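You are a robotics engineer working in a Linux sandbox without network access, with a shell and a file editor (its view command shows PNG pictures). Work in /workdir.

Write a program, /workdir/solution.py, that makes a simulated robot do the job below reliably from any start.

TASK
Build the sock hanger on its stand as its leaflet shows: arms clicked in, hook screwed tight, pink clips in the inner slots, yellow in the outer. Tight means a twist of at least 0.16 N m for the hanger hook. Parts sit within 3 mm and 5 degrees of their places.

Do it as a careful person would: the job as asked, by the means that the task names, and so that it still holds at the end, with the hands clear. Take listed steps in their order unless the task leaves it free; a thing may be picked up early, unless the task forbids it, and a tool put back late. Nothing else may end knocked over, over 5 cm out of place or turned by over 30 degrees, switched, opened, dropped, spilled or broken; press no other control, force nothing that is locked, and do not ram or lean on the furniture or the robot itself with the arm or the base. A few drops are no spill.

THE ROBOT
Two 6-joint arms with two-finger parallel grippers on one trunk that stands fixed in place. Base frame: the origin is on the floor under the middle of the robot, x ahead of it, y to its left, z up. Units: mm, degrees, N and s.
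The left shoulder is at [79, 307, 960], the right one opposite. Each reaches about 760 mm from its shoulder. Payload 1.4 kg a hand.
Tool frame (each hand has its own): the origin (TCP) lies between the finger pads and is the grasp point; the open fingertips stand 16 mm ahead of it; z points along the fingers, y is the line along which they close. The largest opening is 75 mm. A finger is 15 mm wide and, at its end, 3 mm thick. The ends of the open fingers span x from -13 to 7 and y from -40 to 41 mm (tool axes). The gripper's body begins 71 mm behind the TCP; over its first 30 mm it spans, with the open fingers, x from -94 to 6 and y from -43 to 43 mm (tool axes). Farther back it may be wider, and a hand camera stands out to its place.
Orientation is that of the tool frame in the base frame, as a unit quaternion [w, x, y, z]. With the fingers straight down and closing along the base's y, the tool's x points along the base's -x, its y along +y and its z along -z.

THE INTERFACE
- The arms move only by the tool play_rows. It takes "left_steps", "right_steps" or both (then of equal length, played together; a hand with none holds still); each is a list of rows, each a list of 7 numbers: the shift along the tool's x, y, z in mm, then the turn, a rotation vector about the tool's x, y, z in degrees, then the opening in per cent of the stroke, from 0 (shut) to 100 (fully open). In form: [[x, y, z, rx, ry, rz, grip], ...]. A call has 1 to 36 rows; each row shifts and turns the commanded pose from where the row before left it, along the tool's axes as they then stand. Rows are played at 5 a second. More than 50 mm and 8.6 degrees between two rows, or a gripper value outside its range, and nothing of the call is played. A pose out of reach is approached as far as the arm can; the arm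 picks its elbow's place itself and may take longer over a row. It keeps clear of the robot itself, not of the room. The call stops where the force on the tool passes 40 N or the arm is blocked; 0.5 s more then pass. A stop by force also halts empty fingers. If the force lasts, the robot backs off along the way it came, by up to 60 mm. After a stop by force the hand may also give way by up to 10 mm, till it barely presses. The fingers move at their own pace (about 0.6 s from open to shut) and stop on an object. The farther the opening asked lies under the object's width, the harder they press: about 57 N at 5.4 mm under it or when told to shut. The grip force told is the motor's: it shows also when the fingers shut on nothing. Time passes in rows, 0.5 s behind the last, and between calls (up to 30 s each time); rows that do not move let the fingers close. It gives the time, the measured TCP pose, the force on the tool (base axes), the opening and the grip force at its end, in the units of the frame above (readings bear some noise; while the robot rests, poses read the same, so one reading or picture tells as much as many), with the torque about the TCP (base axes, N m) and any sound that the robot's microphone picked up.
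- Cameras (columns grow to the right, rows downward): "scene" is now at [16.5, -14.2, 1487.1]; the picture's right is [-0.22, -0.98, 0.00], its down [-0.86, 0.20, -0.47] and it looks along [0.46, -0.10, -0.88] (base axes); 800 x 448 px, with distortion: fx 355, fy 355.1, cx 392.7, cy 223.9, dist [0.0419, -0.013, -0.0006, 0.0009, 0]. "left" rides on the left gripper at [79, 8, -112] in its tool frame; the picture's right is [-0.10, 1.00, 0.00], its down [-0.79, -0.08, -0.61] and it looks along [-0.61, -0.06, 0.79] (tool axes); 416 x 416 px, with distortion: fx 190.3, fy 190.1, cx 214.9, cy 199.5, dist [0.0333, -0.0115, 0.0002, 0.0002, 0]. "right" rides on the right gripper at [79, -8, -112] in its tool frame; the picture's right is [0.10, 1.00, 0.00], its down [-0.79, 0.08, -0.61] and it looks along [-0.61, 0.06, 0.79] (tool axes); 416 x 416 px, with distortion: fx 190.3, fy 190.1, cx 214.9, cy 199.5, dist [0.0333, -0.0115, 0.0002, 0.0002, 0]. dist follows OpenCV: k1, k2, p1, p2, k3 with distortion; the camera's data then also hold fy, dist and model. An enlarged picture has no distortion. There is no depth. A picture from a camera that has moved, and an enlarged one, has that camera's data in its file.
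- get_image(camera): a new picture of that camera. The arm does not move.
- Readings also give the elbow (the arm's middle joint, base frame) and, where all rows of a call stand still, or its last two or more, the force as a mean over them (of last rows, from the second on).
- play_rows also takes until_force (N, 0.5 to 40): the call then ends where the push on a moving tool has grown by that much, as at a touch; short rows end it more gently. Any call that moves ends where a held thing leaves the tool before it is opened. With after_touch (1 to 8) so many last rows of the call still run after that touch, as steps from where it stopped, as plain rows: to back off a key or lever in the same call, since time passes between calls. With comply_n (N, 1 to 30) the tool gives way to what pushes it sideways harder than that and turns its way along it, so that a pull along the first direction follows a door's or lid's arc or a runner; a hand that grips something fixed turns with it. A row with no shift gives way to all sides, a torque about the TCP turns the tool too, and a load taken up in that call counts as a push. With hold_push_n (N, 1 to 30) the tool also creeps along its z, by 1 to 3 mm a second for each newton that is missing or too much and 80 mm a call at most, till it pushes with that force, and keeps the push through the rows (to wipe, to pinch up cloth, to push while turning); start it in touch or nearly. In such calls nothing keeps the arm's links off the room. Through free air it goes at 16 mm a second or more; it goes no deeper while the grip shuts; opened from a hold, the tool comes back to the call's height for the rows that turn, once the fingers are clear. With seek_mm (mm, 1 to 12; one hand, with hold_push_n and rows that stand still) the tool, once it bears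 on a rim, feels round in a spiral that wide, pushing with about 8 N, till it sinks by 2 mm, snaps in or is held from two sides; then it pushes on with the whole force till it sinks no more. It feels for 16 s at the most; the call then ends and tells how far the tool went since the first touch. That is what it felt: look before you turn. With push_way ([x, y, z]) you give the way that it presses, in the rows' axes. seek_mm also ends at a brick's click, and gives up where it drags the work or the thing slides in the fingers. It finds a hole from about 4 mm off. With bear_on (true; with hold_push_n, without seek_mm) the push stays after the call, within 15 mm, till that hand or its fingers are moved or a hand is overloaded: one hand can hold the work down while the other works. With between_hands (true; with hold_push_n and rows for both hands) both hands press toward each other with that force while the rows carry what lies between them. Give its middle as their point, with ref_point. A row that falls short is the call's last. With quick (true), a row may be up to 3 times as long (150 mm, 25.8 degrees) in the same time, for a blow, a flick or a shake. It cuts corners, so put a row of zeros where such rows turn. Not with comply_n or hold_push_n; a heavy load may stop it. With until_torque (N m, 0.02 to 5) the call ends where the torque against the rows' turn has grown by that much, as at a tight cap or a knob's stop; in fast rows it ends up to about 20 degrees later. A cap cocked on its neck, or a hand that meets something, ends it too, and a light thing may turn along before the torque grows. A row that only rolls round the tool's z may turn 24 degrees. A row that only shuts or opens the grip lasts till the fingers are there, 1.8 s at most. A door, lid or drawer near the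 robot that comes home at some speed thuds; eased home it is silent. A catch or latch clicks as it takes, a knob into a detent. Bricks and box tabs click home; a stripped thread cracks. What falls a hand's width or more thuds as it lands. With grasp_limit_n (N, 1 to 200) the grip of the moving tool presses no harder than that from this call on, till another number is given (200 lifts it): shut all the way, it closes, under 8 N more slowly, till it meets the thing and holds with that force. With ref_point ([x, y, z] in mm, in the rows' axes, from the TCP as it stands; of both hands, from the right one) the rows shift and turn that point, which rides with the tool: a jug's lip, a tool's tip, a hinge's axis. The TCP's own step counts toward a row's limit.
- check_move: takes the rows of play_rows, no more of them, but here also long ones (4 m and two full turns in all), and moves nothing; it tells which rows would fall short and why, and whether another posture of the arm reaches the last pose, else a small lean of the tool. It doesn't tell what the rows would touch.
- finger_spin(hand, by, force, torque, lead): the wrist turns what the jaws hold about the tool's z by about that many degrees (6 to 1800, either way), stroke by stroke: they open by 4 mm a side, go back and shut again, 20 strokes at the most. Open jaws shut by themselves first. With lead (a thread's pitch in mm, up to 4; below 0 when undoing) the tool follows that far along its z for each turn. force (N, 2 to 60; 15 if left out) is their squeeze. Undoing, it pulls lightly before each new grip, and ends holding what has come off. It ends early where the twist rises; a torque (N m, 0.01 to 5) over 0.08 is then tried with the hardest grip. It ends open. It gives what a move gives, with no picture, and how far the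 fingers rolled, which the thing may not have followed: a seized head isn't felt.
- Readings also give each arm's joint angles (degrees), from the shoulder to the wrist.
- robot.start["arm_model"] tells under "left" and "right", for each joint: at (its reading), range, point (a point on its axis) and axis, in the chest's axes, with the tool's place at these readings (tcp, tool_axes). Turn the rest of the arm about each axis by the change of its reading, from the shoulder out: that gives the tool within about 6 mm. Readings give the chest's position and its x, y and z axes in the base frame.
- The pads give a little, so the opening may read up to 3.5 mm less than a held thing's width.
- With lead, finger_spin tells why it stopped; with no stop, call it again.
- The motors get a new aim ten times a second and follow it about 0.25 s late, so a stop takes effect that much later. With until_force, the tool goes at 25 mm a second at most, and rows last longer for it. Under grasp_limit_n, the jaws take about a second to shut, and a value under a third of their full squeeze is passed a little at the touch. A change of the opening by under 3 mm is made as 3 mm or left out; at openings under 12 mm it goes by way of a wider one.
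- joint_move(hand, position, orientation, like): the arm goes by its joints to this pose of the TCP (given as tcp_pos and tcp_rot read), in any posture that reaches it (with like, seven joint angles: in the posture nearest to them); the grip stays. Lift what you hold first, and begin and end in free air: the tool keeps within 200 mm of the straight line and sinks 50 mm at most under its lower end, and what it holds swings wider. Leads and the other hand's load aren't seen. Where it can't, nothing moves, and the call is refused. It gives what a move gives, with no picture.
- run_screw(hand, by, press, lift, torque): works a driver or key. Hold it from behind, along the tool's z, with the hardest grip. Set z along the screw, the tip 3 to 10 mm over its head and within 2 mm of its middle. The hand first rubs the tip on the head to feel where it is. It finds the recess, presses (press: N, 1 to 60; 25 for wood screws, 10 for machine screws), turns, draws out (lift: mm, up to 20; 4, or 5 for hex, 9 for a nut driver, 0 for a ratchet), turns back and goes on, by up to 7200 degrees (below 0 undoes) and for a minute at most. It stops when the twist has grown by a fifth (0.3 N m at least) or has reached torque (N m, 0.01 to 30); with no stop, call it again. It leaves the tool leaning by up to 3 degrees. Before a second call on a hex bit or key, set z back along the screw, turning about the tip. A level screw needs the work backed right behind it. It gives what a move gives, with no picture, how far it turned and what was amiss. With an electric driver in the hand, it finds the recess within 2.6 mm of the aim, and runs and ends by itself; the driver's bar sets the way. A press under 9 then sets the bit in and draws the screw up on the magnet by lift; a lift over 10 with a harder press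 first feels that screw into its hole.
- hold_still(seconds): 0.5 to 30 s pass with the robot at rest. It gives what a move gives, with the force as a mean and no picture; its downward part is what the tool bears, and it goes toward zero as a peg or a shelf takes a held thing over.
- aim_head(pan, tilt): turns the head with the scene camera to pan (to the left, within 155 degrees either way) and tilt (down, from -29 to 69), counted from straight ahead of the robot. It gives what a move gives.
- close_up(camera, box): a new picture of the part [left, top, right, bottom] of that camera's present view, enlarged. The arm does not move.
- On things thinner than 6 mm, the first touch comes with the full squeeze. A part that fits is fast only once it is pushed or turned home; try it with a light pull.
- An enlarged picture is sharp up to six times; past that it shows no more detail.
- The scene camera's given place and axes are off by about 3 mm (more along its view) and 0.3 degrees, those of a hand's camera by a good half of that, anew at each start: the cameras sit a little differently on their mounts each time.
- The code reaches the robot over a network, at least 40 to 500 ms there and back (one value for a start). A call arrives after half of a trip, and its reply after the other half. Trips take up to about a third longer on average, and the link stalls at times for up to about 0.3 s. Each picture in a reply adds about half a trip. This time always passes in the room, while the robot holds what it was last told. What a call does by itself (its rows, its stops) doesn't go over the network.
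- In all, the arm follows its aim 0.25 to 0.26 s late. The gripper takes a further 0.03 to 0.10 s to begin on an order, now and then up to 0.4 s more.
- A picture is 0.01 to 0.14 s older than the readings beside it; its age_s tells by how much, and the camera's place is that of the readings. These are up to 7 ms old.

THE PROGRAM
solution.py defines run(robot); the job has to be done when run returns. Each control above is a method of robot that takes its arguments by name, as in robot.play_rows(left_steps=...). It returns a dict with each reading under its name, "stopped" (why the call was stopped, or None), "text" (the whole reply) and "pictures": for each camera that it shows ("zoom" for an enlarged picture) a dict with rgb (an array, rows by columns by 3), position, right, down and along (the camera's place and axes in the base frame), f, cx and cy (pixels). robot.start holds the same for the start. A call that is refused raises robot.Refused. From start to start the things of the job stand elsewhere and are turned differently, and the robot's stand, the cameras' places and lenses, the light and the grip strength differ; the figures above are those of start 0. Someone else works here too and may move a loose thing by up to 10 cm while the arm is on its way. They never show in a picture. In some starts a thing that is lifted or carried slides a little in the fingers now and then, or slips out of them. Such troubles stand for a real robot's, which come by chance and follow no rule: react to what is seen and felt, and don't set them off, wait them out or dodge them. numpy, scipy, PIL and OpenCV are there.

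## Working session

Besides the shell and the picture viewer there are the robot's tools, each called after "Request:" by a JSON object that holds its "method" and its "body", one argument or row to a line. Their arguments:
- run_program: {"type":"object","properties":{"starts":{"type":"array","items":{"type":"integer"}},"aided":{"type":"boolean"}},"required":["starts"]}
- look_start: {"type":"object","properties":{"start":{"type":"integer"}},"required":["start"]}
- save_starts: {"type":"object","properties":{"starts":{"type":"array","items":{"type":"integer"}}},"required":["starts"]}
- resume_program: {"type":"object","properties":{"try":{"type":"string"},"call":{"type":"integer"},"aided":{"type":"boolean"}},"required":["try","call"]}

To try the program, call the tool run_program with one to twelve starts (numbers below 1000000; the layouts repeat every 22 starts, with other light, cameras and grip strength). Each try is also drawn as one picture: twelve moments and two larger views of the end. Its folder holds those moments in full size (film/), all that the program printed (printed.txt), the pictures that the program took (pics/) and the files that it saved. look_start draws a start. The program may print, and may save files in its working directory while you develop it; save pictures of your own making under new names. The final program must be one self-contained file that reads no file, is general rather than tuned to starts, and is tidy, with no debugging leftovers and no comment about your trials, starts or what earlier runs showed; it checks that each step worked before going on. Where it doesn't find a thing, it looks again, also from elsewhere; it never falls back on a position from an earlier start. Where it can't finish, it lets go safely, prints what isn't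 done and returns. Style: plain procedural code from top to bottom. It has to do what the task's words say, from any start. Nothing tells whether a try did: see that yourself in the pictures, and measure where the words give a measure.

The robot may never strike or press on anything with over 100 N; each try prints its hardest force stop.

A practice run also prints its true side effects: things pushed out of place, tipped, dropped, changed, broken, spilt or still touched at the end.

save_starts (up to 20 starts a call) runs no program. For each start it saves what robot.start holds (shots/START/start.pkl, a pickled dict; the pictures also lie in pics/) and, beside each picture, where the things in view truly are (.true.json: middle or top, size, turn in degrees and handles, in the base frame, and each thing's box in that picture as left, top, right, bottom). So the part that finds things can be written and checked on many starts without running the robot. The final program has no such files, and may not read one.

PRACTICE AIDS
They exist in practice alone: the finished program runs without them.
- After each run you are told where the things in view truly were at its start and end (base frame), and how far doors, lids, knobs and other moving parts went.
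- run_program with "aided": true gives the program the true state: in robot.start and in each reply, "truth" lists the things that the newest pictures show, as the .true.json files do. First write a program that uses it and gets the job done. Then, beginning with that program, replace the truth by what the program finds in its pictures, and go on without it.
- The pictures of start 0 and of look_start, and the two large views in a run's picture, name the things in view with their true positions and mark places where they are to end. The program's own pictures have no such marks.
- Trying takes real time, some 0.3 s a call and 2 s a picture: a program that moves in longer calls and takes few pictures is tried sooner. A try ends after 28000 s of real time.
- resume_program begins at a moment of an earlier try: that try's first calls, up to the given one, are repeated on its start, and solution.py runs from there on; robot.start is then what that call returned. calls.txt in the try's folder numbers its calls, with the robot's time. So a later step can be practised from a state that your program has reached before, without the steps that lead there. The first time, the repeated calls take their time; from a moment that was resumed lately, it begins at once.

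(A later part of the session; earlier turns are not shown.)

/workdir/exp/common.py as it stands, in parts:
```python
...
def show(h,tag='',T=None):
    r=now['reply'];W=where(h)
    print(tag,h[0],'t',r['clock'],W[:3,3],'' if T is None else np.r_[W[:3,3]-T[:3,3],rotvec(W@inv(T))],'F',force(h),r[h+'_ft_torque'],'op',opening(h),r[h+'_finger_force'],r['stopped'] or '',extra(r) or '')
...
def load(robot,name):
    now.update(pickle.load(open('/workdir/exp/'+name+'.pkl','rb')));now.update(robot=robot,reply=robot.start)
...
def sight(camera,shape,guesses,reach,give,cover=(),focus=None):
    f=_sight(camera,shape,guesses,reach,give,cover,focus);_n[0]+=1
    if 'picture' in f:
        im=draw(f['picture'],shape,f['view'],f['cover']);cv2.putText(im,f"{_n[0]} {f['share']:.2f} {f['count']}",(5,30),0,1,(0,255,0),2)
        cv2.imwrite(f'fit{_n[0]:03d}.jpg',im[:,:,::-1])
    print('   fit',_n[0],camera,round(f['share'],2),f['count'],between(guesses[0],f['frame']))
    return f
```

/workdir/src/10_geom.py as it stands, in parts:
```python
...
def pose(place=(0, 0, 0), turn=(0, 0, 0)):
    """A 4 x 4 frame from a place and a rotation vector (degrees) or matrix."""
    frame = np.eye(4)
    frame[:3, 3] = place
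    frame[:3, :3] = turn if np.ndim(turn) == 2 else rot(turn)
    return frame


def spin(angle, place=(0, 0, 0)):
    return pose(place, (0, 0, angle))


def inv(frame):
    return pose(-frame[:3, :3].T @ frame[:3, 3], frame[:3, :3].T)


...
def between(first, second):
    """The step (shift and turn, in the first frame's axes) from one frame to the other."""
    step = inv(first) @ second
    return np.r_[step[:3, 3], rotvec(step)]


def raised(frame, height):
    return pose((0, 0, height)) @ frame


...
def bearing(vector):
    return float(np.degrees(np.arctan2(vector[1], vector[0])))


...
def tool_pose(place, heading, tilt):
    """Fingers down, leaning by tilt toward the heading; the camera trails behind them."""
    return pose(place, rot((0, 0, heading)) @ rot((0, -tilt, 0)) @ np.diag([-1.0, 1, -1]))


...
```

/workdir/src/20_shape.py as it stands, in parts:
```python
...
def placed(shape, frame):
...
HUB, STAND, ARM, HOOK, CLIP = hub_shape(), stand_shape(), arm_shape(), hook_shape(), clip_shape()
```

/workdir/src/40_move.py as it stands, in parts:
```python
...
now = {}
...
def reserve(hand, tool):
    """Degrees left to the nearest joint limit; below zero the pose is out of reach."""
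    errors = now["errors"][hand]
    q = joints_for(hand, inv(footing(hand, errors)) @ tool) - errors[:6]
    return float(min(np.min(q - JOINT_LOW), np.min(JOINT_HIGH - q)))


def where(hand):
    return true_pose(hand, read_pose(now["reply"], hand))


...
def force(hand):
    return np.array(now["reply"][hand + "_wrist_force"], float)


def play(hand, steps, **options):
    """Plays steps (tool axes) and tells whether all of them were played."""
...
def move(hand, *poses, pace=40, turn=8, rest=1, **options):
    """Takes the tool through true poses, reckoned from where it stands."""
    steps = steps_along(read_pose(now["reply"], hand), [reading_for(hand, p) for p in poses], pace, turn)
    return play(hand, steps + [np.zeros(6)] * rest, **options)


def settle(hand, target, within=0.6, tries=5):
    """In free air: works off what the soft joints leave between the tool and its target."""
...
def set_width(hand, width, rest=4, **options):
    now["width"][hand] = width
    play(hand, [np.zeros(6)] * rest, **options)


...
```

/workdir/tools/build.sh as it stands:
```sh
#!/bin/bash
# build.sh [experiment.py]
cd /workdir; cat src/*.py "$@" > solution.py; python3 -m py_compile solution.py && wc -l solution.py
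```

```bash
cd /workdir
cat > exp/m4.py <<'E'
def down(h):return [float(v) for v in where(h)[:3,:3].T@(0,0,-1)]
def state(h,hub,K,tag):
    Hf=sight(h,HUB,[hub,hub@spin(-5),hub@spin(-10)],4,(3,3,3,2,2,5),placed(HOOK,K)[1]+placed(ARM,hub@spin(-60))[1])['frame'];Kf=sight(h,HOOK,[K,K@spin(10),K@spin(-10)],5,(3,3,3,3,3,8))['frame']
    print(tag,'hub',between(hub,Hf),'hook',between(Hf,Kf));return Kf
def run(robot):
    load(robot,'s7');h='left';hub=now['hub'];now['width'][h]=55
    K=spin(102.5,(456,146,720));tilt=35
    T=tool_pose(K[:3,3]+(0,0,11.5),-50,tilt)@pose((0,0,-8))
    move(h,pose((-100,50,60))@where(h),raised(T,100),raised(T,40));settle(h,raised(T,40))
    K=sight(h,HOOK,[K],6,(4,4,2,.5,.5,5))['frame']
    T=tool_pose(K[:3,3]+(0,0,11.5),-50,tilt)@pose((0,0,-8))
    move(h,T,pace=12);settle(h,T);set_width(h,0);show(h,'grip',T);G=inv(T)@K
    move(h,raised(T,30),pace=12);move(h,raised(T,140))
    G=inv(where(h))@sight(h,HOOK,[where(h)@G],3,(2,1,2,2,2,3))['frame']
    def tool_for(H,z,hd):
        T=H@pose((0,0,z))@inv(G);return H@spin(hd-bearing(-T[:3,0]))@inv(H)@T
    T=tool_for(hub,26,25);print([reserve(h,tool_for(hub,20,a)) for a in range(-90,50,10)])
    move(h,raised(T,20),T);settle(h,T)
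    for i in range(2):
        Kf=sight(h,HOOK,[where(h)@G],2,(1,1,1,1,1,2))['frame'];G=inv(where(h))@Kf
        Hf=sight(h,HUB,[hub],4,(3,3,3,.5,.5,1),placed(HOOK,Kf)[1])['frame'];print('rel',between(Hf,Kf))
        settle(h,tool_for(Hf,24,25),.4)
    for i in range(8):
        play(h,[np.r_[np.array(down(h))*2,0,0,0],np.zeros(6)]);show(h,i,tool_for(Hf,0,25))
        if force(h)[2]>6:break
    state(h,hub,where(h)@G,'on')
    for a in(5,-15,-35,-55,-75):
        A=where(h);c=spin(0,(A@G)[:3,3]);move(h,*[c@spin(-5*j)@inv(c)@A for j in range(1,5)],hold_push_n=4,push_way=down(h));show(h,a,tool_for(Hf,0,a))
    K=state(h,hub,where(h)@G,'turned')
    set_width(h,60);K=state(h,hub,K,'open')
    pickle.dump((K,G),open('/workdir/exp/k.pkl','wb'))
E
tools/build.sh exp/common.py exp/m4.py; tail -1 runs/015_start7/calls.txt
```

```text
737 solution.py
94 113.7 s close_up
```

Request:
{"method": "resume_program", "body": {
  "try": "runs/015_start7",
  "call": 94
}}

```text
start 7: the program ran to its end; ended at 170 s after 56 calls; force stops 0; side effects: none; picture: runs/016_start7/film.png
truly, at the start (base frame, mm): hanger arm middle [244.0, 93.0, 738.0], turned -41.0 degrees; pink hanger clip middle [424.0, -115.0, 769.0], turned -68.0 degrees; yellow hanger clip middle [441.0, -156.0, 769.0], turned -68.0 degrees; hanger arm middle [275.0, 129.0, 738.0], turned -41.0 degrees; pink hanger clip middle [482.0, -139.0, 769.0], turned -68.0 degrees; yellow hanger clip middle [465.0, -99.0, 769.0], turned -68.0 degrees; hanger arm middle [307.0, 165.0, 738.0], turned -41.0 degrees; pink hanger clip middle [506.0, -82.0, 769.0], turned -68.0 degrees; yellow hanger clip middle [522.0, -123.0, 769.0], turned -68.0 degrees; hanger arm middle [338.0, 201.0,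 738.0], turned -41.0 degrees; pink hanger clip middle [563.0, -106.0, 769.0], turned -68.0 degrees; yellow hanger clip middle [546.0, -65.0, 769.0], turned -68.0 degrees; hanger arm middle [370.0, 237.0, 738.0], turned -41.0 degrees; pink hanger clip middle [587.0, -48.0, 769.0], turned -68.0 degrees; yellow hanger clip middle [604.0, -89.0, 769.0], turned -68.0 degrees; hanger arm middle [402.0, 273.0, 738.0], turned -41.0 degrees
truly, at the end (base frame, mm): hanger arm middle [244.0, 93.0, 738.0], turned -41.0 degrees; pink hanger clip middle [424.0, -115.0, 769.0], turned -68.0 degrees; yellow hanger clip middle [441.0, -156.0, 769.0], turned -68.0 degrees; hanger arm middle [275.0, 129.0, 738.0], turned -41.0 degrees; pink hanger clip middle [482.0, -139.0, 769.0], turned -68.0 degrees; yellow hanger clip middle [465.0, -99.0, 769.0], turned -68.0 degrees; hanger arm middle [307.0, 165.0, 738.0], turned -41.0 degrees; pink hanger clip middle [506.0, -82.0, 769.0], turned -68.0 degrees; yellow hanger clip middle [522.0, -123.0, 769.0], turned -68.0 degrees; hanger arm middle [338.0, 201.0, 738.0], turned -41.0 degrees; pink hanger clip middle [563.0, -106.0, 769.0], turned -68.0 degrees; yellow hanger clip middle [546.0, -65.0, 769.0], turned -68.0 degrees; hanger arm middle [370.0, 237.0, 738.0], turned -41.0 degrees; pink hanger clip middle [587.0, -48.0, 769.0], turned -68.0 degrees; yellow hanger clip middle [604.0, -89.0, 769.0], turned -68.0 degrees; hanger arm middle [600.0, 41.0, 810.0], turned -45.0 degrees
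ft 0.66 260 [-0.15 -0.33 -0.29 -0.13 -0.24 -0.21]
   fit 4 left 0.89 551 [ 0.8   0.11  0.69 -0.11 -0.07  0.6 ]
rel [ -1.36   1.2   25.     1.18  -0.57 162.56]
   fit 5 left 0.69 259 [ 0.07  0.06  0.02  0.05 -0.06  0.1 ]
   fit 6 left 0.89 518 [ 1.09 -0.09  1.02 -0.13 -0.12  0.52]
rel [ -2.14   2.4   20.13   0.65  -0.3  162.68]
0 l t 152.9 [539.55  90.4  851.67] [-0.81  0.91 22.04  0.26  0.23  0.19] F [-0.5 -0.4  1.7] [0.0, 0.03, -0.01] op 36.8 52.1  
1 l t 153.9 [538.56  90.83 849.39] [-1.79  1.33 19.77  0.27  0.35  0.1 ] F [ 1.  -0.4  1.8] [-0.05, 0.04, 0.03] op 36.8 51.7  
2 l t 154.9 [538.58  90.35 847.05] [-1.77  0.85 17.43  0.16  0.21  0.16] F [ 1.9 -1.2  1.4] [0.03, 0.04, -0.04] op 36.8 52.3  
3 l t 156.0 [539.09  89.96 845.32] [-1.26  0.46 15.69  0.06  0.14  0.16] F [-3.3  2.   0.3] [0.03, 0.04, -0.01] op 36.8 52.5  
4 l t 157.0 [539.2   89.28 844.31] [-1.15 -0.22 14.69  0.09  0.19  0.03] F [0.1 0.2 3.6] [0.04, 0.21, 0.0] op 36.8 52.2  
5 l t 158.0 [539.92  90.55 843.84] [-0.43  1.05 14.21  0.49 -0.09  0.12] F [ 3.5 -3.2  5.3] [-0.01, 0.21, -0.04] op 36.8 52.0  
6 l t 159.0 [539.75  89.77 843.4 ] [-0.6   0.28 13.77  0.58 -0.33  0.02] F [ 1.7 -1.8  8.1] [-0.06, 0.25, -0.05] op 36.8 52.1  
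   fit 7 left 0.98 441 [ 0.53  0.25 -1.18 -0.08 -0.1   0.14]
   fit 8 left 0.72 255 [-2.14 -0.67 -0.22 -0.12  1.1  -0.38]
on hub [ 0.53  0.25 -1.18 -0.08 -0.1   0.14] hook [  2.48   0.25  15.85  -2.18  -0.65 162.73]
5 l t 161.2 [539.72  92.82 843.2 ] [-0.03  1.08 13.58  0.56 -0.79  0.79] F [ 2.1 -2.5  7.5] [-0.03, 0.09, 0.07] op 36.8 52.7  
-15 l t 162.8 [540.16  94.85 843.2 ] [ 0.2   0.8  13.59  0.07 -0.55  0.77] F [-2.8 -0.5  6. ] [0.04, -0.05, 0.08] op 36.8 51.7  
-35 l t 164.4 [540.8   96.75 843.06] [-0.14  0.6  13.45 -0.43 -0.51  0.23] F [-6.5  1.7  4.7] [0.1, -0.06, 0.05] op 36.8 51.9  
-55 l t 166.0 [542.33  98.14 843.05] [-0.24  0.34 13.43 -0.75 -0.22  0.24] F [-1.6  0.6  6.8] [0.23, -0.01, 0.06] op 36.8 51.8  
-75 l t 167.6 [544.31  98.37 842.92] [-0.37 -0.41 13.3  -0.84  0.29  0.08] F [-8.9  1.6  5.4] [0.11, -0.19, 0.07] op 36.8 51.8  
   fit 9 left 0.96 481 [ 0.05 -0.26 -1.34  0.01  0.56 -0.07]
   fit 10 left 0.7 258 [-2.82 -1.06 -0.73 -0.03  0.71 -1.  ]
turned hub [ 0.05 -0.26 -1.34  0.01  0.56 -0.07] hook [-0.04 -3.38 15.07 -1.32  0.93 62.39]
   fit 11 left 0.95 492 [ 0.56  0.4  -0.83 -0.16 -0.01 -0.27]
   fit 12 left 0.68 291 [ 0.85  0.18  0.93 -0.69  0.21 -0.09]
open hub [ 0.56  0.4  -0.83 -0.16 -0.01 -0.27] hook [-0.14 -3.24 15.45 -1.59  1.15 62.52]
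```

```bash
cd /workdir; ls; ls src exp tools runs; wc -l src/*.py
```

```text
__pycache__
exp
pics
runs
shots
solution.py
src
start0
tools
exp:
common.py
k.pkl
m1.py
m2.py
m3.py
m4.py
s7.pkl
survey.py

runs:
002_start1
004_start0
005_start0
006_start0
007_start0
008_start0
009_start0
010_start0
011_start0
011_start2
012_start12
012_start13
012_start18
012_start21
012_start5
012_start7
013_start7
014_start7
015_start7
016_start7

src:
10_geom.py
20_shape.py
30_fit.py
40_move.py
50_start.py

tools:
ba.py
base.py
build.sh
cal1.py
cal2.py
clipfit.py
dev.py
e1.py
e2.py
e3.py
e4.py
e5.py
fing.py
fit.py
hookfit.py
hubs.pkl
kin0.py
mk.sh
mont.py
mounts.pkl
mv.py
shots.py
t1.py
t2.py
t3.py
t4.py
t5.py
  169 src/10_geom.py
  141 src/20_shape.py
  118 src/30_fit.py
  151 src/40_move.py
   98 src/50_start.py
  677 total
```

```bash
cd /workdir; cat src/10_geom.py src/20_shape.py
```

```text
import itertools

import cv2
import numpy as np
from scipy.optimize import least_squares
from scipy.spatial import ConvexHull
from scipy.spatial.transform import Rotation

HANDS = ("left", "right")
SIDE = {"left": 1, "right": -1}
UP = np.array([0.0, 0.0, 1.0])
EYE = np.eye(4)


# ---------------------------------------------------------------- frames

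def rot(vector):
    return cv2.Rodrigues(np.radians(np.asarray(vector, float)))[0]


def rotvec(frame):
    return np.degrees(Rotation.from_matrix(frame[:3, :3]).as_rotvec())


def pose(place=(0, 0, 0), turn=(0, 0, 0)):
    """A 4 x 4 frame from a place and a rotation vector (degrees) or matrix."""
    frame = np.eye(4)
    frame[:3, 3] = place
    frame[:3, :3] = turn if np.ndim(turn) == 2 else rot(turn)
    return frame


def spin(angle, place=(0, 0, 0)):
    return pose(place, (0, 0, angle))


def inv(frame):
    return pose(-frame[:3, :3].T @ frame[:3, 3], frame[:3, :3].T)


def apply(frame, points):
    return np.asarray(points, float) @ frame[:3, :3].T + frame[:3, 3]


def nudged(frame, step):
    return frame @ pose(step[:3], step[3:6])


def between(first, second):
    """The step (shift and turn, in the first frame's axes) from one frame to the other."""
    step = inv(first) @ second
    return np.r_[step[:3, 3], rotvec(step)]


def raised(frame, height):
    return pose((0, 0, height)) @ frame


def size(vector):
    return float(np.linalg.norm(vector))


def unit(vector):
    return np.asarray(vector, float) / size(vector)


def bearing(vector):
    return float(np.degrees(np.arctan2(vector[1], vector[0])))


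def lean(frame):
    return float(np.degrees(np.arccos(np.clip(frame[2, 2], -1, 1))))


def wrap(angle, period=360):
    return (angle + period / 2) % period - period / 2


def tool_pose(place, heading, tilt):
    """Fingers down, leaning by tilt toward the heading; the camera trails behind them."""
    return pose(place, rot((0, 0, heading)) @ rot((0, -tilt, 0)) @ np.diag([-1.0, 1, -1]))


# ---------------------------------------------------------------- the robot's arms

JOINT_LOW = np.array([-148, -88, 14, -88, 2, -118.0])
JOINT_HIGH = np.array([173, 118, 175, 88, 178, 118.0])
FLANGE = pose((-44, 0, -166.3), np.diag([-1.0, 1, -1]))


def shoulder(hand):
    return np.array([60, 300 * SIDE[hand], 960.0])


def links(hand, q):
    """The frames of the six joints and of the tool."""
    s = SIDE[hand]
    frames = [spin(-s * q[0], shoulder(hand))]
    for place, turn in (((20, 0, 0), (0, q[1], 0)), ((0, 0, 264), (0, q[2] - 90, 0)),
                        ((245, 0, 60), (0, q[3] - 90, 0)), ((0, 0, -74), (s * (q[4] - 90), 0, 0)),
                        ((0, 0, 0), (0, 0, s * q[5]))):
        frames.append(frames[-1] @ pose(place, turn))
    return frames + [frames[-1] @ FLANGE]


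def joints_for(hand, tool):
    """The joint angles for a pose; out of reach, the elbow's angle falls below its limit."""
    s = SIDE[hand]
    wrist = tool @ inv(FLANGE)
    w = wrist[:3, 3] - shoulder(hand)
    swing = bearing(w)
    m = rot((0, 0, -swing)) @ wrist[:3, :3]
    pitch = np.arctan2(m[0, 2], m[2, 2])
    out, up = np.hypot(w[0], w[1]) - 20 + 74 * np.sin(pitch), w[2] + 74 * np.cos(pitch)
    upper, fore = 264, np.hypot(245, 60)
    span = np.clip(np.hypot(out, up), 30, upper + fore - 1e-6)
    q2 = np.arctan2(out, up) - np.arccos((upper ** 2 + span ** 2 - fore ** 2) / (2 * upper * span))
    q3 = np.arccos((span ** 2 - upper ** 2 - fore ** 2) / (2 * upper * fore)) + np.arctan2(60, 245)
    return np.degrees([-s * np.radians(swing), q2, q3 - max(0, np.hypot(out, up) - span) / 50, pitch - q2 - q3 + np.pi,
                       np.pi / 2 - s * np.arcsin(np.clip(m[1, 2], -1, 1)), s * np.arctan2(m[1, 0], m[1, 1])])


def sag(hand, q):
    """How far the arm's own weight bends its joints."""
    frames = links(hand, q)
    masses = [(1.2, apply(frames[1], (0, 0, 140))), (1.0, apply(frames[2], (130, 0, 50))),
              (0.4, apply(frames[3], (0, 0, -50))), (0.8, apply(frames[5], (0, 0, -60)))]
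    bends = np.zeros(6)
    for j, axis, softness in ((1, 1, 0.04), (2, 1, 0.06), (3, 1, 0.53), (4, 0, 1.5 * SIDE[hand])):
        arm = sum(mass * (place - frames[j][:3, 3]) for mass, place in masses[j - 1:]) * 0.00981
        bends[j] = softness * (arm[0] * frames[j][1, axis] - arm[1] * frames[j][0, axis])
    return bends


def read_pose(reply, hand):
    w, x, y, z = reply[hand + "_tcp_rot"]
    return pose(reply[hand + "_tcp_pos"], Rotation.from_quat([x, y, z, w]).as_matrix())


# ---------------------------------------------------------------- cameras

def camera_pose(picture):
    u, _, v = np.linalg.svd(np.array([picture["right"], picture["down"], picture["along"]], float).T)
    return pose(picture["position"], u @ v)


def pixels(picture, points):
    """Where points, given in the camera's frame, show in the picture."""
    points = np.atleast_2d(points)
    x, y = points[:, 0] / points[:, 2], points[:, 1] / points[:, 2]
    if "dist" in picture:
        k1, k2, p1, p2, k3 = picture["dist"]
        r = np.minimum(x * x + y * y, 2.5)
        g = 1 + k1 * r + k2 * r * r + k3 * r ** 3
        x, y = x * g + 2 * p1 * x * y + p2 * (r + 2 * x * x), y * g + p1 * (r + 2 * y * y) + 2 * p2 * x * y
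    return np.c_[picture["f"] * x + picture["cx"], picture.get("fy", picture["f"]) * y + picture["cy"]]


def rays(picture, spots):
    """Directions, in the camera's frame, through spots of the picture."""
    lens = np.array([[picture["f"], 0, picture["cx"]], [0, picture.get("fy", picture["f"]), picture["cy"]], [0, 0, 1.0]])
    flat = cv2.undistortPoints(np.array(spots, float).reshape(-1, 1, 2), lens, np.array(picture.get("dist", [0] * 5), float))
    return np.c_[flat[:, 0], np.ones(len(flat))]


def on_level(picture, camera, spots, height):
    ways = rays(picture, spots) @ camera[:3, :3].T
    return camera[:3, 3] + ways * ((height - camera[2, 3]) / ways[:, 2:])


# ---------------------------------------------------------------- shapes
# A shape is (edges, solids). A row of edges holds a point, the edge's direction, the normals
# of its two faces and whether these belong to one curved face. A solid is a set of half spaces.

def solid(points):
    return np.unique(ConvexHull(np.asarray(points, float)).equations.round(5), axis=0)


def column(outline, bottom, top):
    return [(x, y, z) for x, y in outline for z in (bottom, top)]


def circle(radius, count=48):
    angle = np.arange(count) * 2 * np.pi / count
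    return np.c_[radius * np.cos(angle), radius * np.sin(angle)]


def oblong(x0, x1, y0, y1):
    return [(x0, y0), (x1, y0), (x1, y1), (x0, y1)]


def edge(start, end, first, second, curved=False):
    start, end = np.array(start, float), np.array(end, float)
    count = max(1, round(size(end - start) / 1.2))
    return [[*(start + (end - start) * (i + 0.5) / count), *unit(end - start), *first, *second, curved]
            for i in range(count)]


def prism(outline, bottom, top, lid=True, foot=True, sides=True):
    corners = np.array(outline, float)
    runs = np.roll(corners, -1, 0) - corners
    normals = [unit((run[1], -run[0], 0)) for run in runs]
    rows = []
    for i, (a, b) in enumerate(zip(corners, corners + runs)):
        if lid:
            rows += edge((*a, top), (*b, top), UP, normals[i])
        if foot:
            rows += edge((*a, bottom), (*b, bottom), -UP, normals[i])
        if sides:
            rows += edge((*a, bottom), (*a, top), normals[i - 1], normals[i], normals[i - 1] @ normals[i] > 0.85)
    return np.array(rows)


def slab(outline, bottom, top, **which):
    return prism(outline, bottom, top, **which), [solid(column(outline, bottom, top))]


def drum(radius, bottom, top, count=48, **which):
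    return prism(circle(radius, count), bottom, top, **which), [solid(column(circle(radius, 16), bottom, top))]


def placed(shape, frame):
    edges = shape[0].copy()
    edges[:, :3] = apply(frame, edges[:, :3])
    for k in (3, 6, 9):
        edges[:, k:k + 3] = edges[:, k:k + 3] @ frame[:3, :3].T
    back = inv(frame)
    return edges, [s @ back for s in shape[1]]


def joined(*shapes):
    return np.vstack([s[0] for s in shapes]), [part for s in shapes for part in s[1]]


def hub_shape():
    """Origin: the middle of the hub's top face; the pockets lie at multiples of 60 degrees."""
    mouth = prism(oblong(14.8, 33.3, -6.35, 6.35), -1, 0, foot=False, sides=False)
    mouth[:, 9:12] = UP
    return joined(drum(38, -17.7, 0, 96), drum(12, 0, 9.7, foot=False), drum(3, 9.7, 20.5, 24, foot=False, lid=False),
                  *[placed((mouth, []), spin(60 * k)) for k in range(6)])


def stand_shape():
    return joined(drum(42, -89.3, -81.4, 96), drum(32.5, -26.6, -17.7, 64, lid=False),
                  drum(12, -81.4, -26.6, lid=False, foot=False))


def arm_shape():
    """Origin: on the hub's axis, level with the bar's underside; x runs outward."""
    def slot(x):
        return [(x - 11, -6), (x - 11, -12), (x - 5.5, -12), (x - 2.55, -7), (x - 2.55, 2.55), (x + 2.55, 2.55),
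                (x + 2.55, -7), (x + 5.5, -12), (x + 11, -12)]
    outline = ([(15, -6)] + slot(76) + [(87, -6)] + slot(125)
               + [(136, 9), (114, 9), (114, 6), (87, 6), (87, 9), (65, 9), (65, 6), (15, 6)])
    peg, point = oblong(15, 33, -6, 6), oblong(16.5, 31.5, -4.5, 4.5)
    edges = np.vstack([prism(outline, 0, 9), prism(peg, -8.7, 0, lid=False, foot=False),
                       prism(point, -10.3, 0, lid=False, sides=False)])
    solids = [solid(column(oblong(15, 73.4, -6, 6), 0, 9)), solid(column(oblong(78.6, 122.4, -6, 6), 0, 9)),
              solid(column(peg, -8.7, 0) + column(point, -10.3, 0))]
    for x in (76, 125):
        solids.append(solid(column(oblong(x - 11, x + 11, 2.55, 9), 0, 9)))
        solids += [solid(column([(x + s * 11, -12), (x + s * 5.5, -12), (x + s * 2.55, -7), (x + s * 2.55, 9),
                                 (x + s * 11, 9)], 0, 9)) for s in (1, -1)]
    return edges, solids


def bevel(radius, bottom, top):
    """The upper rim of a chamfer."""
    rim = prism(circle(radius, 32), bottom, top, foot=False, sides=False)
    rim[:, 9:12] = (rim[:, 9:12] + UP) / np.sqrt(2)
    return rim, [solid(column(circle(radius, 16), bottom, top))]


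def hook_shape():
    """Origin: the middle of the collar's underside; the open side of the loop faces x."""
    parts = [drum(18.3, 0, 13.2), (np.zeros((0, 13)), drum(15.3, 13.2, 16.2)[1])]
    for a, b in zip(WIRE, WIRE[1:]):
        way = unit(b - a)
        parts.append(placed(drum(4, 0, size(b - a), 16, lid=False, foot=False),
                            pose(a, np.c_[np.cross((0, 1, 0), way), (0, 1, 0), way])))
    return joined(*parts)


def clip_shape():
    """Origin: the middle of the head's underside; x runs along the crossbar."""
    outline = [(1.7, -47.4), (0.3, -53), (0.3, -74), (3.85, -74), (6.2, -62.5), (5.75, -49.4), (8.85, -23.4), (6.1, -23.4)]
    edges = prism(outline, -4.85, 4.85)
    solids = [solid(column(part, -4.85, 4.85)) for part in ([outline[0]] + outline[5:], outline[:6])]
    leg = placed((edges[(edges[:, 0] > 1.69) | (edges[:, 1] < -73.9)], solids), pose(turn=(90, 0, 0)))
    return joined(drum(6.5, 0, 10.7, 32), bevel(5, 10.7, 12.25), drum(1.8, -19.6, 0, 16, lid=False, foot=False),
                  slab(oblong(-8.6, 8.6, -2.5, 2.5), -23.9, -19.6), leg, placed(leg, spin(180)))


def finger_solids(opening):
    """The two fingers, in the tool's frame."""
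    outline = [(5.5, 16, 2.8), (-6, 16, 2.8), (6, -11, 8), (-30, -11, 8), (8, -62, 26), (-90, -62, 26), (-75, -45, 18)]
    return [solid([(x, s * (opening / 2 + y), z) for x, z, thick in outline for y in (0, thick)]) for s in (1, -1)]


def fingertip_shape(opening):
    """The fingertips' outline as the hand's own camera sees it."""
    line = np.array([(-17.2, 0.06, 3.2), (-5.9, 0.12, 16), (5.1, 0.12, 15.65), (5.1, 2.8, 15.45), (5.1, 7.5, -10.8)])
    lines = [(line + (0, opening / 2, 0)) * (1, s, 1) for s in (1, -1)]
    return np.array([row for line in lines for a, b in zip(line, line[1:]) for row in edge(a, b, UP, -UP)]), []


WIRE = np.array([(0, 0, 16), (0, 0, 26.5), (-1.4, 0, 30.6)]
                + [(17.9 * np.cos(a), 0, 55.8 + 17.9 * np.sin(a)) for a in np.radians(np.linspace(222, -8, 11))])
HUB, STAND, ARM, HOOK, CLIP = hub_shape(), stand_shape(), arm_shape(), hook_shape(), clip_shape()
```

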